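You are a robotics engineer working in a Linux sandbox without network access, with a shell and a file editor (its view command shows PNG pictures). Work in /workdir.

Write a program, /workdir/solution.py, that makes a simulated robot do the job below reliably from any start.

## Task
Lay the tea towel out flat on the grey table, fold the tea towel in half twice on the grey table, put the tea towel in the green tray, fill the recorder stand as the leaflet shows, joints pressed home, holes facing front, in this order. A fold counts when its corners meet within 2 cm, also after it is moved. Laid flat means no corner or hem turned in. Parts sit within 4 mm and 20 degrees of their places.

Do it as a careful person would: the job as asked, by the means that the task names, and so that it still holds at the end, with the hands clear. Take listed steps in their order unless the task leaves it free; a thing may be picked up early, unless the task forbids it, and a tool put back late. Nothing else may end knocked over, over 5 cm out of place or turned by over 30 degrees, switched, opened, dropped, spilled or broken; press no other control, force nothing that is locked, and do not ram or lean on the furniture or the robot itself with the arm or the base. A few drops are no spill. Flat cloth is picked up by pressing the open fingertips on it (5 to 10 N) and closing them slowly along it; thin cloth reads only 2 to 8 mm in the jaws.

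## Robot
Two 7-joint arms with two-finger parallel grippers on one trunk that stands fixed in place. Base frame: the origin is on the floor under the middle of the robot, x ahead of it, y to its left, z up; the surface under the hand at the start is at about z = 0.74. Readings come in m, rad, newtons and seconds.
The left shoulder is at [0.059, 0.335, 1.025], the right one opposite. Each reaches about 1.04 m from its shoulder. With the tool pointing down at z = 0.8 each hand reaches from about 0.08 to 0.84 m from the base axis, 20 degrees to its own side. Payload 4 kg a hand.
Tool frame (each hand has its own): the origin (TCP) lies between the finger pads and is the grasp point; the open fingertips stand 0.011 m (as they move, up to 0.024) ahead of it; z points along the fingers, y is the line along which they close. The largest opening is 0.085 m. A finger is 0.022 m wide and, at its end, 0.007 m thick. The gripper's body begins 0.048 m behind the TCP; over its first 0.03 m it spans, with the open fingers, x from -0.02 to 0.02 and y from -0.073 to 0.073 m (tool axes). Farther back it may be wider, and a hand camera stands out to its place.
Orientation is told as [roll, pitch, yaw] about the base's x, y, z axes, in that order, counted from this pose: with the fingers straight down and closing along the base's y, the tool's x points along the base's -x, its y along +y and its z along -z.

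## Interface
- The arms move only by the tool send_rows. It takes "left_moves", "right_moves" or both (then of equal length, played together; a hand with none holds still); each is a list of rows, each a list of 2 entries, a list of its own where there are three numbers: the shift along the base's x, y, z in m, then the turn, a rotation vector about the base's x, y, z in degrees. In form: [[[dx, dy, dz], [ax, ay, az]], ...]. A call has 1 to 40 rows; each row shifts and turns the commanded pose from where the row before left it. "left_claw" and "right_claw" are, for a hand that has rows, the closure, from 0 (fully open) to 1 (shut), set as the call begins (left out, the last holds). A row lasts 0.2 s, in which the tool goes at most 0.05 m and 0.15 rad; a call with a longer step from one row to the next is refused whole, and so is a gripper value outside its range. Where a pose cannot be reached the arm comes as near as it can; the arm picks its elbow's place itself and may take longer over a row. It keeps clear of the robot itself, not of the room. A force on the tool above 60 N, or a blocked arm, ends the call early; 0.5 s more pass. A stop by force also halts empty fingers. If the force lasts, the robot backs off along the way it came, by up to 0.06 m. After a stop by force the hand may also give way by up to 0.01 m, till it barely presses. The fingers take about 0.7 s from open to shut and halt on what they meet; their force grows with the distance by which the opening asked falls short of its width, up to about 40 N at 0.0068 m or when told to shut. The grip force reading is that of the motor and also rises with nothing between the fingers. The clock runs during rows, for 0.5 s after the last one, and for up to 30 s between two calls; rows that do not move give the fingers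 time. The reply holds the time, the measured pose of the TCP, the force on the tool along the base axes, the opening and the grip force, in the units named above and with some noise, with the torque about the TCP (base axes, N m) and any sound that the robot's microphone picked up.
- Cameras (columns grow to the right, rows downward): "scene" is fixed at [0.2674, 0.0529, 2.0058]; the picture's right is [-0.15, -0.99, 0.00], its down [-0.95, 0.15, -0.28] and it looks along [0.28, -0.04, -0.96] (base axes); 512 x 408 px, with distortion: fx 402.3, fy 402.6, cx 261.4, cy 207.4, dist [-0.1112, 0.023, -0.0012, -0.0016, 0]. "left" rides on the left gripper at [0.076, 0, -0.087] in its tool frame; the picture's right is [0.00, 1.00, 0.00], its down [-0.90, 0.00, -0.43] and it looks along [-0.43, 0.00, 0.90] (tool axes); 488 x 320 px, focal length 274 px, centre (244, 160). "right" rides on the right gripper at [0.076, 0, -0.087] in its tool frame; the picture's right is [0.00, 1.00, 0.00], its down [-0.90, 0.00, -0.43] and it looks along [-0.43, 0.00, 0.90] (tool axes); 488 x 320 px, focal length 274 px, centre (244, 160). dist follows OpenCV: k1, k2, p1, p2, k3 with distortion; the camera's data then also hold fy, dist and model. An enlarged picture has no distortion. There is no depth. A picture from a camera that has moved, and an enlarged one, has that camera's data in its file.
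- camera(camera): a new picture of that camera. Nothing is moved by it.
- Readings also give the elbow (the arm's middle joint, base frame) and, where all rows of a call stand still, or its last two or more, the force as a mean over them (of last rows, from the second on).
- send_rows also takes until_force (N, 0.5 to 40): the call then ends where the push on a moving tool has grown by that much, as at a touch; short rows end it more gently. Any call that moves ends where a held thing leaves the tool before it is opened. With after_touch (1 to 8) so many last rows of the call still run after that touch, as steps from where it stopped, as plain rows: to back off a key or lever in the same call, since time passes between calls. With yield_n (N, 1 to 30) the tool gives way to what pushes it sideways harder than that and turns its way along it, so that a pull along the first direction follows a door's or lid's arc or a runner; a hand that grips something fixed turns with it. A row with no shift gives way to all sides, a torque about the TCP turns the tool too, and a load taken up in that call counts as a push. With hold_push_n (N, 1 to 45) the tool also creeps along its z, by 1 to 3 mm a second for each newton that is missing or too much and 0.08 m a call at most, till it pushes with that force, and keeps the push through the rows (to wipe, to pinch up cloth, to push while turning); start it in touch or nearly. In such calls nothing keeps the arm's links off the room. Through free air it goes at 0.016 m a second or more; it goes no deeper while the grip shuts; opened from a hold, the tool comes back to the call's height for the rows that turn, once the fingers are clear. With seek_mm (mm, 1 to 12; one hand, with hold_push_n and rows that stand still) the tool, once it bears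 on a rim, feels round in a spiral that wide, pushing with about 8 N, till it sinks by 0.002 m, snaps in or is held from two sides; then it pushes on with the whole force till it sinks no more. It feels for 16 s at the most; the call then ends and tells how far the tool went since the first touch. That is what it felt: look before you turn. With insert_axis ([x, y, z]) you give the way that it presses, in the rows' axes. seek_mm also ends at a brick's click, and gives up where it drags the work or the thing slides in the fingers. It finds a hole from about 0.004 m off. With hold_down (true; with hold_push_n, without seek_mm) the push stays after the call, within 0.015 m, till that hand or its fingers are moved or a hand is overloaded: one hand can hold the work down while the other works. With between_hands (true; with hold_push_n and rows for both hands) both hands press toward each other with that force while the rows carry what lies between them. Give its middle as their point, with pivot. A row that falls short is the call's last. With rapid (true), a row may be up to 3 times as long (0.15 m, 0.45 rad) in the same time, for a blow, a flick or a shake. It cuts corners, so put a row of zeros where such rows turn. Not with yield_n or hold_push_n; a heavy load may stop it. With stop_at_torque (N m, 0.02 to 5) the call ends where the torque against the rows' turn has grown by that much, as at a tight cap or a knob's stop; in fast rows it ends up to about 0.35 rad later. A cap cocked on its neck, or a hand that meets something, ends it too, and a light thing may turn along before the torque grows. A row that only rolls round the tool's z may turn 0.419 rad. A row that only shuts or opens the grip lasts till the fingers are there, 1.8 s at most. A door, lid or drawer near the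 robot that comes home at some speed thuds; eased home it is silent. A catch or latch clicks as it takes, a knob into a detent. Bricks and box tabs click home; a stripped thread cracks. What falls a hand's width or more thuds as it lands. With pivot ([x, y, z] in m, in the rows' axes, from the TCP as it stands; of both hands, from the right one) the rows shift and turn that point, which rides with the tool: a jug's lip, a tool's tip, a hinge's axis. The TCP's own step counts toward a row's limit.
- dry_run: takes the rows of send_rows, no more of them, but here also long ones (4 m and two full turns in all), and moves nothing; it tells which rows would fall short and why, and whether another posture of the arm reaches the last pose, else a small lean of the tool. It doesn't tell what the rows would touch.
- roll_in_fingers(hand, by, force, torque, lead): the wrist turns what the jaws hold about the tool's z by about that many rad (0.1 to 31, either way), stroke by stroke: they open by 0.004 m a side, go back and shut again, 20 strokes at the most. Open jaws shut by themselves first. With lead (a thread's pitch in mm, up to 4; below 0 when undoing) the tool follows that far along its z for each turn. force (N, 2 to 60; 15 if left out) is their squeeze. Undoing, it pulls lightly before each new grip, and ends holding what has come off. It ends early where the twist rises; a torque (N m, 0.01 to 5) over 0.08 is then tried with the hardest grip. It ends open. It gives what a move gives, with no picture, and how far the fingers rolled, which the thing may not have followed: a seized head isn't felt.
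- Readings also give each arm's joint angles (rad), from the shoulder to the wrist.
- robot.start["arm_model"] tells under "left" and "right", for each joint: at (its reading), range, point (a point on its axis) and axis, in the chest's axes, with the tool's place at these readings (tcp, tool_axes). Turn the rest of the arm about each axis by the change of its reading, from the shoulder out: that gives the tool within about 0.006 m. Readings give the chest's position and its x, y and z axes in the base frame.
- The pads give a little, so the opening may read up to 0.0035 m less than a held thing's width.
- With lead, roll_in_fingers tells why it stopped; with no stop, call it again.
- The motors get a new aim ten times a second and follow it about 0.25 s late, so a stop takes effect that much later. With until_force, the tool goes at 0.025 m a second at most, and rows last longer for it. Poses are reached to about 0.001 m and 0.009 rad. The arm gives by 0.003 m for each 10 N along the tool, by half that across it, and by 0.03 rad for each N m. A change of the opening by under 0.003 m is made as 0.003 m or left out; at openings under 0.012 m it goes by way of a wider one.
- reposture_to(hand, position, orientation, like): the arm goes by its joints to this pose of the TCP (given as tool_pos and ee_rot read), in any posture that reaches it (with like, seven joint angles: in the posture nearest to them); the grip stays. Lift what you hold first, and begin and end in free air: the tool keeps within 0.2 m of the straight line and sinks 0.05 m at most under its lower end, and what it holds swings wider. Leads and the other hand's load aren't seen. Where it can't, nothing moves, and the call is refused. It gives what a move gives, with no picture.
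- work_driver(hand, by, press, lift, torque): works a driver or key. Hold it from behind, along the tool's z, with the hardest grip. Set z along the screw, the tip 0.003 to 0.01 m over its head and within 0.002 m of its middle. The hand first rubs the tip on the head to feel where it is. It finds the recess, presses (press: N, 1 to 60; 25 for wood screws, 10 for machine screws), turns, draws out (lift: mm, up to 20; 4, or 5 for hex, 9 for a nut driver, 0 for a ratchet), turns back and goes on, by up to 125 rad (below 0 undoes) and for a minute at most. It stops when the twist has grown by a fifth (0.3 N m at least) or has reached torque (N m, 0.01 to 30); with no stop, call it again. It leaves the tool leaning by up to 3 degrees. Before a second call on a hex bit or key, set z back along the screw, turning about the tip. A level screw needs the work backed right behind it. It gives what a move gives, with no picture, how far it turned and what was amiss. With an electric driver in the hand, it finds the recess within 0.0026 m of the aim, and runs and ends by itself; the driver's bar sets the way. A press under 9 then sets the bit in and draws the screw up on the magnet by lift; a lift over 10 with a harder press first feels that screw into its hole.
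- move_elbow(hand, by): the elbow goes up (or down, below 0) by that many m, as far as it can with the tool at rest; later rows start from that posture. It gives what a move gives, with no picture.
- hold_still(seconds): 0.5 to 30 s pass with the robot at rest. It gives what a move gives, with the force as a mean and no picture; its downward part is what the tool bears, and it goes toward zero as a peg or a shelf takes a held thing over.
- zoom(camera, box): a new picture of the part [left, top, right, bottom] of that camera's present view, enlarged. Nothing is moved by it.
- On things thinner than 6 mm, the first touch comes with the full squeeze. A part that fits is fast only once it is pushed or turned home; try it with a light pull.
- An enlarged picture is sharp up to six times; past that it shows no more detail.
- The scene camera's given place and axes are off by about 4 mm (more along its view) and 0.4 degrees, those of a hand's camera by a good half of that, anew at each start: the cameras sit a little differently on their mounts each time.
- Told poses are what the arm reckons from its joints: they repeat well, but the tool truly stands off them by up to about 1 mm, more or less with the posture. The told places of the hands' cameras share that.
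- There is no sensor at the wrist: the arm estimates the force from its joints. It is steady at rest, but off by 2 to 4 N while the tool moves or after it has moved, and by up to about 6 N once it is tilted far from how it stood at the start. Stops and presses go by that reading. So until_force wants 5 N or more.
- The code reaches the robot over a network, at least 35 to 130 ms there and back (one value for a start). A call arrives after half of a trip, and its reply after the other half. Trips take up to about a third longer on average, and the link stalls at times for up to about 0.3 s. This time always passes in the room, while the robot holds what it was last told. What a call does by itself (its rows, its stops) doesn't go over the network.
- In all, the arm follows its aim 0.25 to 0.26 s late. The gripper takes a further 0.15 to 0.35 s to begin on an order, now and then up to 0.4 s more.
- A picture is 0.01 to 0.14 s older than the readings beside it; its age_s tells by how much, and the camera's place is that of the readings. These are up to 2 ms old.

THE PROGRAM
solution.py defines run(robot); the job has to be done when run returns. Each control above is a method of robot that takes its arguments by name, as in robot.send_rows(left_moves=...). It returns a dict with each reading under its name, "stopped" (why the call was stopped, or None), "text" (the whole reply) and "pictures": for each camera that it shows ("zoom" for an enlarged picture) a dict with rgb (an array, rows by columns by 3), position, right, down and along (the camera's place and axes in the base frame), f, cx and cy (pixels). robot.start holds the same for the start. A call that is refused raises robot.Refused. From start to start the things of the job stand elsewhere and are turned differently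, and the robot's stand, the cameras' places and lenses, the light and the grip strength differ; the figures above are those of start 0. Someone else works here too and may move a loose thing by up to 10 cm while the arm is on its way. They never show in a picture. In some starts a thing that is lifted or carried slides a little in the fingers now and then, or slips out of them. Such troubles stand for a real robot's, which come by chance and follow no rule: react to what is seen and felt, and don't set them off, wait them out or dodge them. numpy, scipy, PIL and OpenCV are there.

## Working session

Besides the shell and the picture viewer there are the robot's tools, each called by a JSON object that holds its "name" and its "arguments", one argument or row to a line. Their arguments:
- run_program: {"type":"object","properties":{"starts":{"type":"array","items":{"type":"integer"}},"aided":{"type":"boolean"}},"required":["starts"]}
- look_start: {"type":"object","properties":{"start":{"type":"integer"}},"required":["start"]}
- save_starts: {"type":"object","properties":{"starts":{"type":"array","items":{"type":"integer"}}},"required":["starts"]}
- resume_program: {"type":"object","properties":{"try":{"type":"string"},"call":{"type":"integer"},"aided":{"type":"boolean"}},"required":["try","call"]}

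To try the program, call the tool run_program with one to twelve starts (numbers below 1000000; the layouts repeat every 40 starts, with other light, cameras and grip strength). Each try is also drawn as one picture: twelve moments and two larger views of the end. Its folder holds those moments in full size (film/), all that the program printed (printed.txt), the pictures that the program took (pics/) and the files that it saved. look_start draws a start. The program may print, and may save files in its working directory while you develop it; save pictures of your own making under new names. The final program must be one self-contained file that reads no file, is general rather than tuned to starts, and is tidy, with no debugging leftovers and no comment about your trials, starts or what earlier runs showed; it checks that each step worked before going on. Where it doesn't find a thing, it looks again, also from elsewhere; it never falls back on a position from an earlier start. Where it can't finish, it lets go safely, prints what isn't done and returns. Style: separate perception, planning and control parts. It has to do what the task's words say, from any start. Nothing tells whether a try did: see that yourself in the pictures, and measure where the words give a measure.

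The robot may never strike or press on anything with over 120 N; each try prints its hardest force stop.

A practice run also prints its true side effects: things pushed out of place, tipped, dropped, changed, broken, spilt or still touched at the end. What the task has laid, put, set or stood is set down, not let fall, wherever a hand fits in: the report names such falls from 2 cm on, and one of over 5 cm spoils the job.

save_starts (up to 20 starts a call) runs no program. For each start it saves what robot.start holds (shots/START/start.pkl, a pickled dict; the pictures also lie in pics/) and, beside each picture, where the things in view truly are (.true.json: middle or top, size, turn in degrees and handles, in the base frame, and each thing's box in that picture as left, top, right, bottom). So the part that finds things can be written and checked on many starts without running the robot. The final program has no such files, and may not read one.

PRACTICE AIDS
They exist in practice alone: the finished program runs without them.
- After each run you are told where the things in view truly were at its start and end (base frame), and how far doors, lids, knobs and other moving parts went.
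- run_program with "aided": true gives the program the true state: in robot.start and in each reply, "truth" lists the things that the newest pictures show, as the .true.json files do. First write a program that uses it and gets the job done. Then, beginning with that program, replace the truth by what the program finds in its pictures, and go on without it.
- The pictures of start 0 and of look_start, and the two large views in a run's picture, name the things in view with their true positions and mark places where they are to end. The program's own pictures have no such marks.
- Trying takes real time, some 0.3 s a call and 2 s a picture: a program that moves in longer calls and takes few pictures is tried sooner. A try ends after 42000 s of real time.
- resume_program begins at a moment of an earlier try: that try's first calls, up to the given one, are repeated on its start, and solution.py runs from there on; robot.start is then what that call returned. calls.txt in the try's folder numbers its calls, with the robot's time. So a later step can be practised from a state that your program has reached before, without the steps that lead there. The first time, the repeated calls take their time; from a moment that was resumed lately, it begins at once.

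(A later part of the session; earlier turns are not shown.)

```bash
cd /workdir && cat src/80_towel.py
```

```text
STANDBY = Pose([0.42, -0.37, 1.1], 180)
STROKE, LIGHT_PRESS, PRESS, FIRM_PRESS, HARD_PRESS = 4, 6, 8, 11, 16
LEAST_GAP = {1: 0.0007, 2: 0.002, 4: 0.0037}
EVENLY = dict.fromkeys(HANDS, np.zeros(2))


class TowelJob(Worker):
    """Lays the towel out, folds it twice and puts it in the tray."""

    def __init__(self, arms, scene):
        super().__init__(arms, scene)
        self.table, self.lane = scene.table, towel_lane(scene)
        self.lane_y = scene.table.local(self.lane.origin)[1]
        self.ledge, self.pinch_press, self.rounds_left = None, PRESS, 13
        self.place = self.lane.world([0.27, -0.08])

    def run(self):
        """Returns what is left undone."""
        home, undone = self.scene.tray, ['the towel does not lie folded in the tray', 'the tray is not back in its place']
        try:
            self.fold_into_tray()
            undone.pop(0)
            self.slide_tray(home)
        except Trouble as trouble:
            with contextlib.suppress(Trouble):
                self.let_go()
            return [f'{" and ".join(undone)} ({trouble})']
        return []

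    def fold_into_tray(self, tries=4):
        """Goes through all steps, and begins anew where one of them fails."""
        for attempt in range(1, tries + 1):
            try:
                self.let_go()
                self.slide_tray(tray_berth(self.scene.table))
                if attempt > 1 and self.see().openness < 0.4:
                    self.shake_out()
                self.fold_once(self.square_up(self.spread()))
                self.stow(self.fold_again())
                if attempt == 1 and getattr(self, 'again', 0): log('TROUBLE again'); continue  # DBG
                return
            except Trouble as trouble:
                log('TROUBLE', trouble)  # DBG
                if self.arms.calls > getattr(self, 'cap', 700): raise  # DBG
                if attempt == tries or not self.rounds_left:
                    raise

    def withdraw_right(self):
        left, right = (self.arms.pose(hand) for hand in HANDS)
        if left.p[1] - right.p[1] < ELBOW_ROOM:
            self.travel('left', beside(left, right))
        if not self.arms.arrived({'right': STANDBY}):
            self.travel('right', STANDBY)

    def see(self, size=0.6, distance=0.52):
        """Looks at the towel from above, and again where it is if the picture does not show all of it."""
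        self.withdraw_right()
        elsewhere, in_part = [self.scene.table.world([-0.05, y]) for y in (0.05, 0.3, -0.15)], False
        for _ in range(6):
            target = at_height(self.place - 0.1 * size * self.lane.axes[0], CLOTH_Z)
            above = self.look('left', target, 180, 0, distance, size)
            towel = above and Towel([above], Frame(self.place, self.lane.angle))
            if towel and towel.area > 0.01:
                self.place = towel.centre
                if in_part or above.shows(above.pixels(at_height(self.place + 1.04 * (towel.outline - self.place), CLOTH_Z))).all():
                    self.tell(towel)  # DBG
                    return towel
                in_part = True
            elif elsewhere:
                self.place = elsewhere.pop(0)
            size, distance = 0.6, 0.54
        raise Trouble('the towel was not found')

    def tell(self, towel):  # DBG
        s, T = towel.sheet(), self.arms.truth.get('tea towel'); log('SEE area', towel.area, 'sides', s.sides, 'fault', s.fault, 'skew', towel.skew())  # DBG
        if T: C = np.array(T['own_corners']); log('TRUE open', T['lies_open'], 'top', T['top_z'], '03 12 01 23 02 13', [int(1000 * length(C[i] - C[j])) for i, j in ((0, 3), (1, 2), (0, 1), (2, 3), (0, 2), (1, 3))])  # DBG
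  # DBG
    def see_hems(self, towel):
        """The short hems of the towel just seen; a second look from aside gives the heights of its tips."""
        pose, target, turn = self.arms.pose('left'), at_height(towel.centre, CLOTH_Z), turned([1, 0, 0], -16)
        aside = Pose.of(target + turn @ (pose.p - target), turn @ pose.axes)
        if towel.aside is None and in_reach('left', aside):
            self.arms.go({'left': aside})
            towel.aside = self.arms.close_up('left', target, 0.5)
        for h in short_hems(towel, self.lane).values() if not hasattr(towel, 'told') else (): towel.told = 1; log('HEM', h.facing, h.whole or h.surer, round(h.merit, 1), 'x', round(self.lane.local(h.frame.origin)[0], 2), round(wrap(h.frame.angle - self.lane.angle)), [(round(c.inward), round(c.sharp, 1)) for c in map(h.corners.get, HANDS)], 'off', [int(1000 * np.linalg.norm(np.array(self.arms.truth['tea towel']['own_corners'])[:, :2] - c.tip, axis=1).min()) for c in map(h.corners.get, HANDS) if self.arms.truth])  # DBG
        return short_hems(towel, self.lane)

    def slide_tray(self, goal):
        """Slides the tray by its rim, first across the table and then along it, or back the same way."""
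        table = self.scene.table
        for _ in range(4):
            tray = self.see_tray()
            if length(tray.origin - goal.origin) < 0.015 and abs(tray.angle - goal.angle) < 6:
                return
            inner, outer = sorted((table.local(frame.origin) for frame in (tray, goal)), key=lambda place: place[1])
            poses = tray_slide([tray, Frame(table.world([inner[0], outer[1]]), table.angle), goal])
            self.travel('left', poses[0].backed(0.05), but='tray', opening=0.03)
            if not self.arms.move({'left': poses[0]}, until_force=10):
                self.arms.stay(['left'], opening=0)
                if self.arms.gap('left') > 0.0008:
                    self.arms.move(*({'left': pose} for pose in poses[1:]), step=0.02)
                    self.scene.tray = goal
                self.arms.stay(['left'], opening=0.02)
            self.lift_off(['left'])
        raise Trouble('the tray did not slide')

    def see_tray(self):
        self.withdraw_right()
        for place, distance in ((self.scene.tray.origin, 0.48), (self.scene.table.world([-0.08, 0.38]), 0.58)):
            picture = self.look('left', at_height(place, TABLE_Z), 180, 0, distance)
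            tray = picture and find_tray([picture], self.scene.table)
            log('tray', tray, self.arms.truth.get('green tray', {}).get('centre'))  # DBG
            if tray:
                self.scene.tray = tray
                return tray
        raise Trouble('the tray was not found')

    def lift_off(self, hands, by=0.06):
        self.arms.move({hand: self.arms.pose(hand).backed(by) for hand in hands}, step=0.02)

    def press(self, poses, opening, force):
        self.descend(poses, opening)
        return self.bear_down(poses, force)

    def bear_down(self, hands, force):
        """Presses the fingertips on the cloth; returns that force as the arms read it, for their readings are off."""
        readings = {hand: force + float(np.clip(self.arms.force(hand)[2], 0, 4)) for hand in hands}
        self.arms.stay(hands, 3, hold_push_n=min(readings.values()))
        return readings

    def descend(self, poses, opening):
        """Brings the fingertips down to the cloth."""
        poses = {hand: pose.backed(finger_reach(opening) - finger_reach(0)) for hand, pose in poses.items()}
        above = {hand: pose.backed(0.08) for hand, pose in poses.items()}
        left, right = above.get('left', REST['left']), above.get('right', STANDBY)
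        self.travel('left', beside(left, right), opening=opening)
        if 'right' in poses:
            self.travel('right', right, hand_balls(opening), opening=opening)
        self.arms.move(above, poses, step=0.025)
        if not self.arms.arrived(poses, 0.03):
            raise Trouble('a hand did not get down to the towel')

    def work_jaws(self, toward, start, end, force):
        """Closes or opens pressing jaws slowly. The finger on the side that `toward` points to, if any, stays in its place."""
        openings = np.linspace(start, end, int(abs(end - start) / 0.012) + 2)
        for before, opening in zip(openings, openings[1:]):
            rows = {hand: [[[*(way * (before - opening) / 4), 0], [0, 0, 0]]] * 2 for hand, way in toward.items()}
            self.arms.send(rows, opening=opening, hold_push_n=force)

    def drag(self, legs, opening=DRAG_OPENING, force=LIGHT_PRESS):
        """Presses the fingertips on the cloth, slides them through the legs and lifts them off; a hand that stays presses harder."""
        if legs is None:
            raise Trouble('the towel cannot be slid from where it lies')
        readings = self.press(legs[0], opening, force)
        for hand in legs[0].keys() - legs[1].keys():
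            self.arms.stay([hand], 3, hold_push_n=FIRM_PRESS)
        sunk = {hand: self.arms.pose(hand).p - pose.p for hand, pose in legs[0].items()}
        self.arms.move(*({hand: leg[hand].shifted(sunk[hand]) for hand in leg} for leg in legs[1:]), step=0.01, rest=1,
                       hold_push_n=float(np.mean([readings[hand] for hand in legs[1]])))
        self.lift_off(legs[0])
        self.place = np.mean([pose.p[:2] for pose in legs[-1].values()], 0)

    def carry(self, legs, step):
        """Takes hanging cloth through the legs; if it slips from one hand, the other still lays it down."""
        try:
            self.arms.go(*legs, step=step)
        except Trouble as trouble:
            log('TROUBLE carrying', trouble)  # DBG
            apart = [sum(length(self.arms.pose(hand).p - pose.p) for hand, pose in leg.items()) for leg in legs]
            self.arms.go(*legs[int(np.argmin(apart)):], step=step)

    def let_go(self):
        """Lowers whatever hangs from the hands onto the lane, opens them and lifts them off."""
        poses = {hand: self.arms.pose(hand) for hand in HANDS if self.arms.gap(hand) < 0.015}
        if any(self.arms.gap(hand) > 0.0008 and pose.p[2] > TOUCH_Z + 0.06 for hand, pose in poses.items()):
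            shift = at_height(self.lane.world([0.25, 0]), TOUCH_Z + 0.03) - np.mean([pose.p for pose in poses.values()], 0)
            self.arms.move({hand: pose.shifted(shift) for hand, pose in poses.items()}, step=0.025)
        self.arms.stay(HANDS, opening=0.04)
        low = [hand for hand in HANDS if self.arms.pose(hand).p[2] < TOUCH_Z + 0.05]
        if low:
            self.lift_off(low)

    def shake_out(self):
        """Lets the towel hang from a single corner, so that its folds fall open, and lays it down."""
        self.lay_out(any_corner(self.see(), self.lane, self.scene.obstacles('tray')), 1)

    def spread(self):
        """Lays the towel out by its short hems in turn, and tidies it, until it lies flat; returns it as seen then.

        A tip that stays turned in all the same lies underneath, so the towel is turned over to get at it.
        """
        towel, far_favour, in_vain = self.see(), 1.2, 0
        while self.rounds_left:
            if self.arms.calls > getattr(self, 'cap', 700) + 100: break  # DBG
            in_vain += self.__dict__.pop('vain', 0)  # DBG
            self.rounds_left -= 1
            try:
                facing = self.take_up(towel, far_favour, in_vain == 2)
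                if in_vain == 2:
                    towel, far_favour = self.see(), -2.2 * facing
                else:
                    towel, far_favour = self.iron(self.smooth(facing)), np.clip(far_favour - 1.7 * facing, -2.2, 2.9)
            except Trouble as trouble:
                log('TROUBLE spreading', trouble)  # DBG
                self.let_go()
                towel, far_favour = self.see(), -far_favour
            if towel.is_flat():
                log('FLAT')  # DBG
                return towel
            in_vain = in_vain + 1 if towel.is_open() and in_vain < 2 else 0
        raise Trouble('the towel does not lie flat')

    def take_up(self, towel, far_favour, turn_over):
        """Brings the better short hem into place and lays the towel out by it; returns the way that it then faces."""
        straightened = shifted = False
        stuck = set()
        for keep in (2, 2, 2, -3, 3, 3, 3):
            hems = [hem for hem in self.see_hems(towel).values() if hem.facing not in stuck]
            hem = max(hems, key=lambda hem: hem.merit + far_favour * (hem.facing > 0), default=None)
            if hem is None:
                break
            ready = hem.lies_ready(towel, self.lane) or (straightened and (was_whole or not hem.whole))
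            grips, way = ready and hem.grips(towel, self.scene.obstacles()), -hem.facing if turn_over else hem.facing
            if not (grips and laying(grips, way, self.lane)):
                straightened = self.bring(towel, hem, shifted)
            elif self.lay_out(grips, way):
                log('HEM ->', way, 'over' if turn_over else 'laid')  # DBG
                return way
            else:
                log('HEM ->', hem.facing, 'miss')  # DBG
                straightened = False
            before, towel = towel, self.see()
            far_favour, shifted, was_whole = keep * hem.facing, not straightened, hem.whole
            if towel.lies_like(before) and (ready or shifted):
                stuck.add(hem.facing)
                straightened = False
        self.shake_out()
        log('HEM ->', 1, 'shaken')  # DBG
        return 1

    def bring(self, towel, hem, shifted):
        """Draws the hem straight within reach, or first shifts all the towel; returns whether it did the former."""
        lane, facing, obstacles = self.lane, hem.facing, self.scene.obstacles()
        x, askew = hem.place_on(lane)
        opened, farthest = hem.ends_open(towel, lane), hem_line(lane)
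        if opened and facing > 0 and not hem.lies_ready(towel, lane):
            start = towel.centre - 0.07 * lane.axes[0]
            self.drag(dragging(start, start + (farthest + 0.04 - x) * lane.axes[0], 0, obstacles))
            self.place = lane.world([0.18, 0])
            log('HEM ->', facing, 'towed')  # DBG
            return False
        limits = (0.28, farthest + 0.06 * opened) if facing > 0 else (HEM_MARGIN, 0.1)
        goal = Frame(lane.world([np.clip(x + 0.03 * facing, *limits), 0]), lane.angle)
        legs, turn = hem.straightening(goal, obstacles), np.clip(askew, -20, 35) - askew
        if legs and -50 < askew < 100 and (opened or shifted or hem.has_room(goal)):
            self.drag(legs, 0)
            self.place = goal.world([-0.17 * facing, 0])
            log('HEM ->', facing, 'straightened' if hem.whole else 'pulled')  # DBG
            return True
        self.drag(dragging(towel.centre, hem.making_room(goal, towel.centre, turn), turn, obstacles))
        log('HEM ->', facing, 'shifted')  # DBG
        return False

    def smooth(self, facing):
        """Draws the hem that was held to its place, then strokes out the near hem and draws the other; returns the towel as seen then."""
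        towel = self.see()
        for way, hand in ((facing, None), (-1, 'left'), (-1, 'right'), (-facing, None)):
            hem = not towel.is_flat() and self.see_hems(towel).get(way)
            if hem and (self.stroke(hem, hand) if hand else self.draw_home(towel, hem)):
                log('HEM ->', way, hand or 'drawn')  # DBG
                self.place = self.lane.world([HEM_MARGIN + HALF_SIZE[0], 0])
                towel = self.see()
        return towel

    def stroke(self, hem, hand):
        legs = hem.is_pleated() and hem.stroking(hand, self.scene.obstacles())
        if legs:
            self.drag(legs, 0, STROKE)
        return bool(legs)

    def draw_home(self, towel, hem):
        goal, obstacles = hem.home(self.lane), self.scene.obstacles()
        legs, opening = hem.whole and hem.straightening(goal, obstacles), 0
        if not legs and hem.facing > 0 and self.lane.local(towel.outline)[:, 0].min() < 0.01:
            legs, opening = dragging(*(frame.world([-0.05, 0]) for frame in (hem.frame, goal)), 0, obstacles), DRAG_OPENING
        if legs:
            self.drag(legs, opening)
        return bool(legs)

    def iron(self, towel):
        """Pushes over the tips that stand up from the open towel and presses them flat; returns it as seen then."""
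        for least, corner in itertools.product((0.0055, 0.0075), range(4)):
            legs = towel.is_open() and towel.bluntness()[corner] > least and ironing(towel.sheet(), corner, self.scene.obstacles())
            if legs:
                self.iron_tip(legs)
                log('HEM ->', 1 if corner in (0, 3) else -1, 'iro' + 'LLRR'[corner])  # DBG
                towel = self.see()
        return towel

    def iron_tip(self, legs):
        self.descend(legs[0], 0)
        self.arms.move(legs[1], step=0.008)
        self.arms.stay(legs[1], 7, hold_push_n=FIRM_PRESS)
        self.lift_off(legs[1])

    def lay_out(self, grips, facing):
        """Pinches the towel's edge, lifts it, lays it along the lane and lets the edge out; returns whether the pinches held."""
        hands, legs = list(grips), laying(grips, facing, self.lane)
        inward = {hand: heading(grip.inward) for hand, grip in grips.items()}
        self.press({hand: grip.pose for hand, grip in grips.items()}, PINCH_OPENING, self.pinch_press)
        self.work_jaws(inward, PINCH_OPENING, 0, self.pinch_press)
        self.lift_off(hands, 0.05)
        held = all(map(self.holds, hands))
        if held:
            self.carry(legs[:3], 0.025)
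            self.arms.stay(hands, 3)
            self.spy()  # DBG
            self.carry(legs[3:], 0.025)
            inward = {hand: heading(self.lane.angle + 90 + 90 * facing + wrap(grip.laid_inward, 90)) for hand, grip in grips.items()}
        else:
            self.arms.move({hand: self.arms.pose(hand).at_z(TOUCH_Z + 0.004) for hand in hands}, step=0.02)
        self.arms.stay(hands, 3, hold_push_n=LIGHT_PRESS)
        self.work_jaws(inward, 0, PINCH_OPENING, LIGHT_PRESS)
        self.lift_off(hands)
        self.place, self.pinch_press = self.lane.world([0.2, 0]), PRESS if held else FIRM_PRESS
        return held

    def square_up(self, towel):
        """Pulls the weave square, for the corners of a skewed towel cannot meet."""
        for _ in range(3):
            legs = abs(towel.skew()) > 0.006 and squaring(towel, self.scene.obstacles())
            if legs:
                self.drag(legs, 0, FIRM_PRESS)
                towel = self.see()
        return towel.sheet()

    def fold_once(self, sheet):
        """Lifts the towel's middle line so that the halves hang together, and lays it down; the right hand keeps its grip."""
        legs = self.take_crease(sheet)
        self.lift_off(HANDS, 0.02)
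        self.carry(legs[1:7], 0.02)
        self.arms.stay(HANDS, 3)
        self.carry(legs[7:], 0.015)
        self.arms.stay(['left'], opening=0.04)
        self.lift_off(['left'])

    def take_crease(self, sheet):
        """Pinches a ridge at both ends of the middle line, again if one is amiss; returns the legs of the fold."""
        for _ in range(3):
            legs = folding(sheet, self.lane, self.scene.obstacles())
            self.press(legs[0], CREASE_OPENING, HARD_PRESS)
            self.work_jaws(EVENLY, CREASE_OPENING, 0.012, HARD_PRESS)
            self.lift_off(HANDS, 0.008)
            self.arms.stay(HANDS, 2, opening=0)
            for hand in HANDS: self.peek(hand)  # DBG
            if all(0.001 < self.arms.gap(hand) < 0.0045 for hand in HANDS):
                return legs
            self.arms.stay(HANDS, 5, opening=0.01, hold_push_n=FIRM_PRESS)
            self.work_jaws(EVENLY, 0.01, CREASE_OPENING + 0.006, FIRM_PRESS)
            self.lift_off(HANDS)
            sheet = self.see().sheet()
        raise Trouble('the middle of the towel could not be pinched')

    def peek(self, hand, size=.12): self.arms.close_up(hand, self.arms.pose(hand).backed(-.015).p, size)  # DBG
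  # DBG
    def lower_crease(self):
        """Brings the right hand down to the table with the crease; returns where the halved towel lies, reckoned from it."""
        right = self.arms.pose('right')
        tip = right.backed(-FINGERTIP).p
        self.arms.move({'right': right.shifted(at_height(0.006 * self.lane.axes[0], TABLE_Z + TOUCHING + 0.003 - tip[2]))}, step=0.01)
        return Frame(Frame(tip[:2], self.lane.angle).world([0.024, -CREASE_INSET['right']] + HALF_SIZE * [-0.5, 0.5]), self.lane.angle)

    def slide_half(self, start, goal):
        """Slides the halved towel with the left hand pressing on it and the right one gripping its crease."""
        legs = turning(start, goal, self.arms.pose('right'), self.scene.obstacles())
        self.arms.move({'left': legs[0]['left'].backed(0.06)}, opening=DRAG_OPENING)
        self.arms.move({'left': legs[0]['left'].backed(finger_reach(DRAG_OPENING) - finger_reach(0))}, step=0.025)
        self.arms.stay(['left'], 3, hold_push_n=PRESS)
        sunk = self.arms.pose('left').p - legs[0]['left'].p
        self.arms.move(*({**leg, 'left': leg['left'].shifted(sunk)} for leg in legs[1:]), step=0.01, rest=1)
        self.lift_off(['left'])
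        if not self.holds('right'):
            raise Trouble('the crease has slipped out of the fingers')

    def slide_quarter(self, start, goal):
        self.drag(dragging(start.origin, goal.origin, goal.angle - start.angle, self.scene.obstacles()))
        self.withdraw_right()

    def holds(self, hand, layers=1):
        return self.arms.gap(hand) > LEAST_GAP[layers]

    def tips(self, frame):
        return {hand: frame.local(self.arms.pose(hand).backed(-finger_reach(0)).p) for hand in HANDS}

    def take_corners(self, slide, place, stack):
        """Takes the corners at the ledge with the left hand, and slides the towel first if need be; returns it as seen then."""
        deeper = 0
        for _ in range(8):
            picture = self.look('left', at_height(place.origin, CLOTH_Z), 270, 15, 0.42, stack.size.max() + 0.07)
            towel = picture and Towel([picture], Frame(place.origin, self.lane.angle))
            if not (towel and towel.area > 0.01 and towel.sheet().measures(stack.size, 0.045, 0.022)):
                break
            sheet = towel.sheet().unbent(1.015 * stack.size[1])
            shift = edge_shift(picture, self.left_side(sheet))
            self.ledge, self.table = (Frame(frame.world([shift, 0]), frame.angle) for frame in (self.ledge, self.table))
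            log('NOTE edge', self.scene.table.local(self.ledge.origin)[0] + .32)  # DBG
            miss = [-stack.overhang - deeper, 0] - self.ledge.local(sheet.corners[1])
            log('NOTE ledge', (1000 * self.ledge.local(sheet.corners)).round().astype(int).tolist(), 'CALLS', self.arms.calls); self.tell(towel)  # DBG
            if (np.abs(miss) > [0.004, 0.025]).any():
                place = Frame(sheet.frame.origin + miss @ self.ledge.axes, place.angle)
                slide(Frame(sheet.frame.origin, place.angle), place)
                continue
            self.scoop(Frame(self.left_side(sheet).world([-deeper / 3, 0]), self.ledge.angle), stack.depth + deeper)
            if self.holds('left', stack.layers if deeper < 0.007 else 1):
                return sheet
            self.slip_out({'left': self.arms.pose('left')})
            deeper += 0.004
        raise Trouble('the corners of the towel could not be taken')

    def left_side(self, sheet):
        """The frame along the towel's left side where that crosses the table's edge."""
        far, near = self.ledge.local(sheet.corners[:2])
        return Frame(self.ledge.world([0, np.interp(0, *zip(near, far))]), self.ledge.angle + bearing(far - near))

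    def scoop(self, edge, depth):
        (above, below, *lifting), shutting = scooping(edge, depth)
        self.arms.go({'left': side_pose('left', edge, (0.1, 0.04, 0.2))}, {'left': above}, opening=SCOOP_OPENING)
        if self.arms.move({'left': below}, step=0.008, until_force=15):
            self.arms.move({'left': above}, opening=0, rest=2)
            return
        self.arms.move(*({'left': pose} for pose in lifting), step=0.008)
        self.peek('left')  # DBG
        for opening, pose in shutting.items():
            self.arms.move({'left': pose}, step=0.003, opening=opening)
        self.peek('left')  # DBG

    def slip_out(self, poses):
        """Opens hands that lean in from their sides and draws their lower fingers out from under the cloth."""
        parted = {hand: pose.shifted(0.006 * np.sign(pose.axes[2, 1]) * pose.axes[:, 1]) for hand, pose in poses.items()}
        self.arms.move(parted, opening=0.016, rest=2)
        self.arms.move({hand: pose.shifted(at_height(0.025 * SIDE[hand] * self.ledge.axes[1], 0.008))
                        for hand, pose in parted.items()}, step=0.006)
        self.lift_off(poses, 0.08)
        self.arms.move({hand: Pose(self.arms.pose(hand).p, 180 + 90 * SIDE[hand]) for hand in poses})

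    def fold_again(self):
        """Turns one end of the halved towel over onto the other, holding it at both sides; returns the towel as seen then."""
        self.ledge = ledge(self.table, max(self.lane_y + 0.08, 0.22))
        place = Frame(at_ledge(self.ledge, HALF), self.ledge.angle - 90)
        self.slide_half(self.lower_crease(), place)
        sheet = self.take_corners(self.slide_half, place, HALF)
        edge = self.left_side(sheet)
        tips, (far_left, _, _, far_right) = self.tips(edge), edge.local(sheet.corners)
        legs = flipping(edge, tips, {'left': far_left[0] - 0.014, 'right': far_right[0] - 0.005 - CREASE_INSET['right']})
        log('NOTE aim 0 0 true', (1000 * (edge.local(np.array(self.arms.truth['tea towel']['own_corners'])) - far_left)).round().tolist() if self.arms.truth else '')  # DBG
        self.arms.move(*legs, step=0.015, rest=1)
        for hand in HANDS: self.peek(hand, .2)  # DBG
        self.slip_out(legs[-1])
        self.place = edge.world([0.2, -0.1])
        return self.see_folded()

    def see_folded(self):
        """The twice folded towel's outline, which is too large if the corners do not meet."""
        sheet = self.see(0.34, 0.48).sheet()
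        if not sheet.measures(QUARTER_SIZE, 0.032, 0.018):
            raise Trouble('the corners do not meet')
        return sheet

    def stow(self, sheet):
        """Slides the hems out over the table's edge and the tray in behind, lifts the towel by its hems and lays it in."""
        self.ledge = ledge(self.table, self.lane_y + 0.035)
        place = Frame(at_ledge(self.ledge, QUARTER), self.ledge.angle + 90)
        self.slide_quarter(sheet.frame, place)
        self.slide_tray(Frame(place.origin + 0.26 * self.ledge.axes[0], self.ledge.angle))
        sheet, edge = self.take_corners(self.slide_quarter, place, QUARTER), self.ledge
        self.nip(*nipping(edge, sheet.corners[2]))
        legs = stowing(edge, self.tips(edge), edge.local(self.scene.tray.origin) - edge.local(sheet.frame.origin))
        self.carry(legs[:5], 0.015)
        self.arms.stay(HANDS, 2)
        self.spy()  # DBG
        self.carry(legs[5:], 0.015)
        together = self.holds('left', QUARTER.layers)
        self.arms.move({hand: pose.shifted(-0.008 * SIDE[hand] * pose.axes[:, 1]) for hand, pose in legs[-1].items()},
                       opening=0.025, rest=2)
        self.lift_off(HANDS, 0.08)
        self.place = self.scene.tray.origin
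        if not together:
            raise Trouble('the corners have come apart')
        self.settle()

    def settle(self):
        """Slides the folded towel to the middle of the tray unless it lies within the rim, and presses its corners together."""
        for _ in range(3):
            tray, sheet = self.see_tray(), self.see(0.34, 0.48).sheet()
            if box_distance(*tray.local(sheet.corners).T, TRAY_SIZE).max() < 0:
                for legs in filter(None, (ironing(sheet, corner, self.scene.obstacles('tray'), 0.011, 0.035) for corner in (0, 1))):
                    self.iron_tip(legs)
                return self.see_folded()
            turn = wrap(tray.angle - sheet.frame.angle, 45)
            self.drag(dragging(sheet.frame.origin, tray.origin, turn, self.scene.obstacles('tray')))
        raise Trouble('the towel hangs over the rim')

    def nip(self, pose, excess):
        """Takes the overhanging end of the second crease with the right hand; an end that droops is first drawn in."""
        inward = self.ledge.axes[0]
        self.travel('right', pose.shifted([0, -0.08, 0.06]), hand_balls(NIP_OPENING), opening=NIP_OPENING)
        for draw, force in ((excess, PRESS), (0.003, FIRM_PRESS), (0.006, FIRM_PRESS), (0.008, HARD_PRESS)):
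            start, opening = pose.shifted(-draw / 2 * inward), NIP_OPENING + draw
            self.arms.move({'right': start.backed(0.035)}, {'right': start}, step=0.015, opening=opening)
            reading = self.bear_down(['right'], force)['right']
            if draw:
                self.arms.move({'right': self.arms.pose('right').shifted(draw * inward)}, step=0.004, hold_push_n=reading)
            self.work_jaws({'right': inward}, opening, 0, reading)
            self.lift_off(['right'], 0.012)
            self.peek('right')  # DBG
            if self.holds('right'):
                return
        raise Trouble('the crease could not be taken')

    def spy(self):  # DBG
        arms = self.arms; r = arms.robot; c = r.camera(camera='scene')['pictures']['scene']; arms.calls += 1  # DBG
        d = np.mean([arms.pose(h).p for h in HANDS if arms.gap(h) < .014 or h == 'left'], 0); d[2] = (d[2] + .74) / 2; h = d[2] - .62; d = d - c['position']  # DBG
        u, v = np.array([c['cx'], c['cy']]) + c['f'] * np.array([d @ c['right'], d @ c['down']]) / (d @ c['along']); h *= c['f'] / (d @ c['along']); H, W = c['rgb'].shape[:2]  # DBG
        with contextlib.suppress(Exception): arms.keep('scene', r.zoom(camera='scene', box=[int(np.clip(a, 0, m)) for a, m in zip((u - 1.3 * h, v - h, u + 1.3 * h, v + h), (W, H, W, H))]))  # DBG
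```

```bash
cd /workdir && cat src/90_recorder.py src/99_run.py
```

```text
PECKS = [np.zeros(2)] + [reach * heading(angle) for reach, count in ((0.0015, 6), (0.003, 12))
                         for angle in np.arange(count) * 360 / count]
BELOW = {'middle': 'foot', 'head': 'middle'}
FIRST_PUSH = {'rod': 6, 'foot': 40, 'middle': 16, 'head': 16}


class RecorderJob(Worker):
    """Fills the stand with the right hand, in the leaflet's order; the left hand only looks on."""

    def __init__(self, arms, scene):
        super().__init__(arms, scene)
        self.hold = None
        self.doubted, self.nudged = set(), []

    @property
    def pose(self):
        return self.arms.pose('right')

    @property
    def held(self):
        part, pose = self.hold
        return carried(part, pose, self.pose)

    def run(self):
        """Returns what is left undone."""
        self.survey_board()
        undone = {}
        for key in LEAFLET_ORDER:
            try:
                if (BELOW.get(key[0]), key[1]) in undone:
                    raise Trouble('the joint below it is missing')
                self.fit(key)
            except Trouble as trouble:
                undone[key] = f'the {key[1]} {key[0]} is not in the stand ({trouble})'
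        return list(undone.values())

    def views_round(self, place, distance):
        pictures = (self.look('right', at_height(place, TABLE_Z + 0.06), yaw, 30, distance) for yaw in (325, 250, 110, 35))
        return [picture for picture in pictures if picture]

    def survey_board(self):
        """Finds the board anew, and all loose parts on and about it."""
        pictures = self.views_round(self.scene.board.origin, 0.38)
        self.arms.tune('right', pictures)
        pictures = [self.arms.tuned('right', picture.data) for picture in pictures]
        self.scene.board = find_board(pictures, self.scene.table) or self.scene.board
        grid = Grid(self.scene.board, (0.56, 0.44), 0.003)
        self.scene.loose = {key: part for key, part in self.scene.loose.items()
                            if box_distance(*grid.frame.local(part.middle), (0.4, 0.3)) > 0}
        for key in sorted(LEAFLET_ORDER, key=lambda key: -PROFILES[key[0]][0, -1]):
            if key not in self.scene.fitted and key not in self.scene.loose:
                self.note(key, self.scene.search(pictures, key, grid))

    def note(self, key, part):
        self.scene.loose.pop(key, None)
        if part:
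            self.scene.loose[key] = part

    def seek(self, key):
        """Looks for a part that is not where it was last seen: about the board, then all over the table."""
        self.survey_board()
        for place in (self.scene.stand.origin, self.scene.table.world([-0.08, 0.12])):
            if key not in self.scene.loose:
                self.note(key, self.scene.search(self.views_round(place, 0.42), key, Grid(Frame(place, 0), (0.6, 0.7), 0.003)))
        if key not in self.scene.loose:
            raise Trouble('it was not found')

    def look_on(self, *view):
        """The left hand's picture, in a list that is empty if there is no place to look from."""
        picture = None
        with contextlib.suppress(Trouble):
            picture = self.look('left', *view)
        self.travel('left', REST['left'])
        return [picture] if picture else []

    def look_at(self, part, yaw):
        return self.look('right', part.at(0.55 * part.length), yaw, 40, 0.2 + part.length / 2, part.length + 0.02,
                         self.scene.parts((part.kind, part.colour)))

    def from_aside(self, part):
        return self.look_on(part.middle, self.scene.stand.angle + 280, 55, 0.36, part.length + 0.05)

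    def stand_has_moved(self):
        """Looks for the stand from aside, and notes where it is if that is elsewhere."""
        pictures = self.look_on(at_height(self.scene.stand.origin, STAND_TOP_Z), 280, 40, 0.5) + [self.arms.picture('right')]
        stand = find_stand(pictures, self.scene.table)
        if stand is None:
            raise Trouble('the stand was not found')
        stand = refitted_stand(pictures, stand)[0]
        moved = np.abs(stand.corners(STAND_SIZE) - self.scene.stand.corners(STAND_SIZE)).max() > 0.005
        if moved:
            self.scene.stand = stand
        return moved

    def fit(self, key):
        """Brings one part onto its seat and makes sure of it there."""
        last = Trouble('no grip on it suits its seat')
        for _ in range(12):
            try:
                log('FIT', key)  # DBG
                if self.hold:
                    self.recover(lying=True)
                if key not in self.scene.fitted:
                    self.advance(key)
                if key in self.scene.fitted:
                    return self.make_sure(self.scene.seat(*key))
            except Trouble as trouble:
                log('TROUBLE', trouble)  # DBG
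                last = trouble
                with contextlib.suppress(Trouble):
                    self.recover()
        raise last

    def advance(self, key):
        """Seats the part, or sets it down for a new grip if it lies or faces the wrong way, or else makes room round it."""
        part = self.inspect(key)
        transfer = plan_next_move(self.scene, part, self.pose.yaw)
        pushes = transfer is None and not part.upright and plan_nudges(self.scene, part)
        if pushes:
            return self.nudge(key, *pushes[self.nudged.count(key) % len(pushes)])
        if transfer is None:
            part = self.inspect(self.neighbour(part))
            transfer = plan_next_move(self.scene, part, self.pose.yaw, to_seat=False)
        log('plan', transfer)  # DBG
        if transfer is None:
            raise Trouble('there is no room to take it')
        self.take(part, transfer)
        if transfer.seats:
            self.seat(transfer)
        else:
            self.set_down(transfer)

    def nudge(self, key, above, before, start, end):
        """Pushes a lying part out of a tight place; it may roll on, so it has to be looked for again."""
        self.travel('right', above, but=key, opening=0)
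        self.note(key, None)
        self.nudged.append(key)
        if not self.arms.move({'right': before}, {'right': start}, step=0.015, until_force=12):
            self.arms.move({'right': end}, step=0.003, until_force=15)
        self.arms.move({'right': self.pose.backed(0.05)}, {'right': self.pose.backed(0.05).shifted(0.03 * UP)}, step=0.015)

    def neighbour(self, part):
        """The loose part that most hems this one in."""
        apart = {key: part.distance(other.base[None])[0] for key, other in self.scene.loose.items() if other is not part}
        if min(apart.values(), default=1) > 0.12:
            raise Trouble('there is no room to take it')
        return min(apart, key=apart.get)

    def recover(self, lying=False):
        """Backs off and sets down what the hand still holds."""
        raised = eased('right', self.pose.shifted(0.06 * UP), most=10)
        if raised and raised.p[2] < 1.15:
            self.arms.move({'right': raised})
        if self.hold and self.arms.gap('right') > 0.0015:
            spots = free_spots(self.scene, self.held, lying or self.held.axis[2] < 0.5)
            transfer = plan_putting(self.scene, self.held, self.pose, spots)
            if transfer is None:
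                raise Trouble('there is no room to set it down')
            self.set_down(transfer)
        elif self.hold:
            self.note((self.held.kind, self.held.colour), None)
        self.hold = None

    def inspect(self, key):
        """Looks closely at a loose part, from one side after another till its holes show."""
        if key not in self.scene.loose:
            self.seek(key)
        part, pictures = self.scene.loose[key], []
        first = bearing(part.axis) + 60 if not part.upright else self.scene.board.angle if part.front is None else bearing(-part.front)
        yaws = [first + turn for turn in (0, 120, 240, 180, 60, 300)]
        while yaws:
            picture = self.look_at(part, yaws.pop(0))
            if picture is None:
                continue
            pictures.append(picture)
            part = refitted(pictures, part, 0.002, *((0.0002, 1 if part.kind == 'rod' else 0.1) if part.upright else (0.001, 2)))
            log('inspect', part, agreement([picture], [part], 'base'), self.true(key))  # DBG
            if not shows(pictures, part):
                if len(pictures) == 1:
                    continue
                self.note(key, None)
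                raise Trouble('it is not where it was seen')
            if part.kind == 'rod' or not part.upright:
                yaws = yaws if len(pictures) == 1 else []
                continue
            front = hole_direction(picture, part)
            if front is not None:
                settled = part.front is not None or abs(wrap(bearing(front) - bearing(picture.position - part.base))) < 50
                part, yaws = replace(part, front=front), [] if settled else [bearing(-front)]
        self.note(key, part)
        return part

    def take(self, part, transfer):
        self.grip(part, transfer)
        self.arms.go({'right': self.pose.shifted(0.045 * UP)}, step=0.012)
        self.check_hold()

    def grip(self, part, transfer):
        """Checks from just above that the part is still there, and grips it. Glare may hide it, so it is doubted only once."""
        key = part.kind, part.colour
        self.travel('right', transfer.take.shifted(0.075 * UP), hand_balls(transfer.opening), key, opening=transfer.opening)
        picture = self.arms.close_up('right', part.middle, 0.14)
        log('hover', agreement([picture], [refitted([picture], part, 0.001, 0.0002, 0.1)], 'base', .003), refitted([picture], part, 0.001, 0.0002, 0.1), self.true(key))  # DBG
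        if key not in self.doubted and not shows([picture], refitted([picture], part, 0.001, 0.0002, 0.1)):
            self.doubted.add(key)
            raise Trouble('it has been moved')
        self.arms.move({'right': transfer.take}, step=0.015, until_force=12)
        if not self.arms.arrived({'right': transfer.take}):
            raise Trouble('the fingers met something')
        self.arms.stay(['right'], opening=0)
        axis = unit(part.axis - (part.axis @ self.pose.axes[:, 1]) * self.pose.axes[:, 1])
        middle = part.at((self.pose.p - part.base) @ part.axis)
        centred = part.moved(-self.pose.local(middle)[1] * self.pose.axes[:, 1],
                             Rotation.align_vectors([axis], [part.axis])[0].as_matrix(), middle)
        self.hold = centred, self.pose
        self.check_hold()

    def check_hold(self):
        if self.arms.gap('right') < 0.0015:
            raise Trouble('it is not in the fingers')

    def carry(self, transfer):
        self.travel('right', hover_pose(transfer), loaded_balls(self.pose, self.held), (self.held.kind, self.held.colour))
        self.check_hold()

    def look_at_held(self, seat):
        """Sees how the part sits in the fingers; returns the hand's own pictures."""
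        aside = self.from_aside(self.held)
        pictures = [self.arms.picture('right'), self.arms.close_up('right', (self.held.base + seat.base) / 2, 0.11)]
        self.check_hold()
        end_on = length(np.cross(pictures[0].position - self.held.base, self.held.axis)) < 0.035
        if aside or not end_on:
            part, fit = refitted_in_hand(aside if end_on else pictures, aside, self.held, self.pose.p, self.pose.axes)
            log('in hand', self.pose.local(part.base) - self.pose.local(self.held.base), fit, len(aside), part, self.true((part.kind, part.colour)))  # DBG
            if fit > SEEN:
                self.hold = part, self.pose
        return pictures

    def poise(self, target, above):
        """Holds the part in line with the target, a little above it."""
        goal = target.moved(above * UP)
        pose = bringing(self.pose, self.held, goal, self.pose.yaw)
        self.arms.go({'right': pose.shifted(0.004 * UP)}, {'right': pose}, step=0.015)
        for _ in range(3):
            miss = (goal.base - self.held.base)[:2]
            if length(miss) > 0.0005:
                self.arms.move({'right': self.pose.shifted(miss)})

    def push_down(self, by, force, step=0.003):
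        """Lowers the hand by so much at most; returns whether it met that force."""
        return bool(self.arms.move({'right': self.pose.shifted(-by * UP)}, step=step, until_force=force))

    def release(self, opening):
        self.arms.stay(['right'], opening=opening)
        self.hold = None
        way = [self.pose.shifted(0.04 * UP), eased('right', self.pose.shifted(0.075 * UP))]
        self.arms.move(*({'right': pose} for pose in way if pose), step=0.02)

    def set_down(self, transfer):
        """Stands or lays the held part on the table."""
        self.carry(transfer)
        target = replace(transfer.target, front=None)
        self.poise(target, 0.012)
        self.push_down(0.03, 6, 0.002)
        self.note((target.kind, target.colour), replace(target, base=at_height(self.held.base, target.base[2]), front=self.held.front))
        self.arms.stay(['right'], opening=transfer.opening + 0.01)
        self.arms.move({'right': self.pose.backed(0.04)}, step=0.02)
        self.release(transfer.opening + 0.01)

    def bring_to_stand(self, transfer):
        """Carries the part above its seat, and after the stand if that has been moved; returns the seat."""
        key = self.held.kind, self.held.colour
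        for _ in range(3):
            self.carry(transfer)
            pictures = self.look_at_held(transfer.target)
            joints = [self.scene.seat(kind, colour) for kind, colour in self.scene.fitted if kind != 'rod']
            stand, fit = refitted_stand(pictures, self.scene.stand, joints)
            log('stand', stand, fit, self.arms.truth.get('recorder stand', {}).get('centre'))  # DBG
            if fit > SEEN:
                self.scene.stand = stand
            if fit > SEEN or not self.stand_has_moved():
                seat = self.scene.seat(*key)
                return replace(seat, base=socket_place(pictures[-1], seat.base)) if seat.kind == 'rod' else seat
            transfer = plan_putting(self.scene, self.held, self.pose, [self.scene.seat(*key)])
            if transfer is None:
                break
        raise Trouble('the stand has been moved')

    def seat(self, transfer):
        """Feels the held part onto its seat, pushes it home and lets go of it."""
        seat = self.bring_to_stand(transfer)
        rod, depth = seat.kind == 'rod', FIT_DEPTH[seat.kind]
        short = lambda: self.held.base[2] - seat.base[2]
        self.arms.heard = ''
        for peck in PECKS:
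            self.poise(seat.moved(at_height(peck, 0.0)), depth + 0.004)
            in_line, met = self.pose, self.push_down(short() + 0.016, FIRST_PUSH[seat.kind])
            self.check_hold()
            log('short', short())  # DBG
            if not met and self.arms.force('right')[2] < 8:
                raise Trouble('its seat was not felt')
            if short() < depth - (0.008 if rod else 0.003):
                break
        else:
            raise Trouble('it did not go in')
        self.push_home(seat, in_line)
        self.note((seat.kind, seat.colour), None)
        self.scene.fitted.append((seat.kind, seat.colour))
        self.release(transfer.opening)

    def yet_to_snap(self, seat):
        return seat.kind in BELOW and 'snap' not in self.arms.heard

    def push_home(self, seat, in_line):
        """Pushes a held joint down till it snaps in; the hand gives sideways, and is steered back in line."""
        for by in (0.022, 0.01, 0.01):
            if self.yet_to_snap(seat) and self.arms.force('right')[2] < 34:
                self.arms.move({'right': in_line.at_z(self.pose.p[2] - by)}, step=0.002, until_force=40)

    def make_sure(self, seat):
        """Checks a part on its seat; presses it home and turns its holes to the front if need be."""
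        if 'snap' not in self.arms.heard and (self.height_over(seat) > 0.004 or self.yet_to_snap(seat)):
            self.press_home(seat)
            if self.yet_to_snap(seat):
                self.twist(seat, seat)
            if 'snap' not in self.arms.heard and self.height_over(seat) > 0.007:
                raise Trouble('it does not go home')
        if seat.kind != 'rod':
            self.face_front(seat)

    def face_front(self, seat):
        """Turns a joint to the front together with the one below it, which may have turned under the push."""
        turns = self.seen_turn(seat)
        if seat.kind in BELOW:
            turns = (turns or [0]) + [turn for turn in self.seen_turn(self.scene.seat(BELOW[seat.kind], seat.colour)) if abs(turn) < 28]
        if turns and np.abs(turns).max() > 9 and abs(np.mean(turns)) > 4:
            self.twist(replace(seat, front=turned(UP, np.mean(turns)) @ seat.front), seat)
            raise Trouble('its holes do not face front')

    def seen_turn(self, seat):
        """How far a seated joint's holes are off the front, in a list that is empty if they do not show."""
        picture = self.look_at(seat, bearing(-seat.front))
        front = picture and hole_direction(picture, refitted([picture], seat, 0.002, 0.0002, 0.1))
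        log('front', seat.colour, seat.kind, picture is not None, front is not None and wrap(bearing(front) - bearing(seat.front)), self.arms.truth and wrap(self.true((seat.kind, seat.colour))[3] - bearing(seat.front)))  # DBG
        return [] if front is None else [wrap(bearing(front) - bearing(seat.front))]

    def height_over(self, seat):
        """How far above its seat a part stands that has been let go there."""
        pictures = [self.arms.close_up('right', seat.middle, 0.14), *self.from_aside(seat)]
        for turn in (0, 50, None):
            found = refitted_on_seat(pictures, seat, FIT_DEPTH[seat.kind])
            marks = [agreement(own, [found], 'base', 0.002) for own in (pictures, pictures[:1], pictures[-1:])]
            log('seated', found, found.base[2] - seat.base[2], np.array(marks), self.true((seat.kind, seat.colour)))  # DBG
            if max(marks) > SEEN * (1.7 if seat.kind == 'rod' else 1):
                return found.base[2] - seat.base[2]
            if turn is not None:
                pictures += filter(None, [self.look_at(seat, self.scene.stand.angle - 20 - turn)])
        self.scene.fitted.remove((seat.kind, seat.colour))
        raise Trouble('it is not on its seat')

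    def press_home(self, seat):
        """Presses on the part's top with the fingertips, harder than the grip could."""
        log('PRESS')  # DBG
        opening, pose = 0.015 * (seat.kind == 'foot'), pressing(self.scene, seat, self.pose.yaw)
        self.travel('right', pose, hand_balls(WIDEST), (seat.kind, seat.colour), opening=opening)
        self.arms.stay(['right'], 2)
        self.push_down(FIT_DEPTH[seat.kind] + 0.04, 6 if seat.kind == 'rod' else 40, 0.0025)
        self.release(opening)

    def twist(self, part, seat):
        """Grips a part on its seat, which sets it straight, turns it to the front and pushes it home."""
        log('TWIST')  # DBG
        transfer = plan_transfer(self.scene, part, clear_grasps(self.scene, part), [seat], self.pose.yaw)
        if transfer:
            self.grip(part, transfer)
            pose, self.hold = bringing(self.pose, self.held, replace(self.held, front=seat.front), self.pose.yaw), None
            self.arms.move({'right': pose})
            self.push_home(seat, pose)
            self.release(transfer.opening)

    def true(self, key):  # DBG
        t = self.arms.truth.get('cleaning rod' if key[0] == 'rod' else f'{key[1]} {key[0]} joint')  # DBG
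        return t and ('T', t['centre'], t['tilt'], wrap(t['yaw'] - 90))  # DBG


def park(arms, scene):
    """Takes the empty hands up and away from the work."""
    worker = Worker(arms, scene)
    for hand in HANDS:
        with contextlib.suppress(Trouble):
            worker.travel(hand, REST[hand])


def run(robot):
    arms, undone = Arms(robot), []
    try:
        scene = survey(arms)
        pickle.dump((arms.mount, arms.grey, [(f.origin, f.angle) for f in (scene.table, scene.tray, scene.leaflet, scene.stand, scene.board)]), open('state.pkl', 'wb')); arms.watch = 1  # DBG
        for job in (TowelJob, RecorderJob):
            undone += job(arms, scene).run()
            park(arms, scene)
            log('NOTE', undone, 'CALLS', arms.calls); arms.watch = 0  # DBG
    except Trouble as trouble:
        undone.append(f'the job was not begun ({trouble})')
    except Exception: import traceback; log(traceback.format_exc())  # DBG
    finally: pickle.dump(KEEP, open('views.pkl', 'wb'))  # DBG
    for line in undone:
        print('Not done:', line)
```

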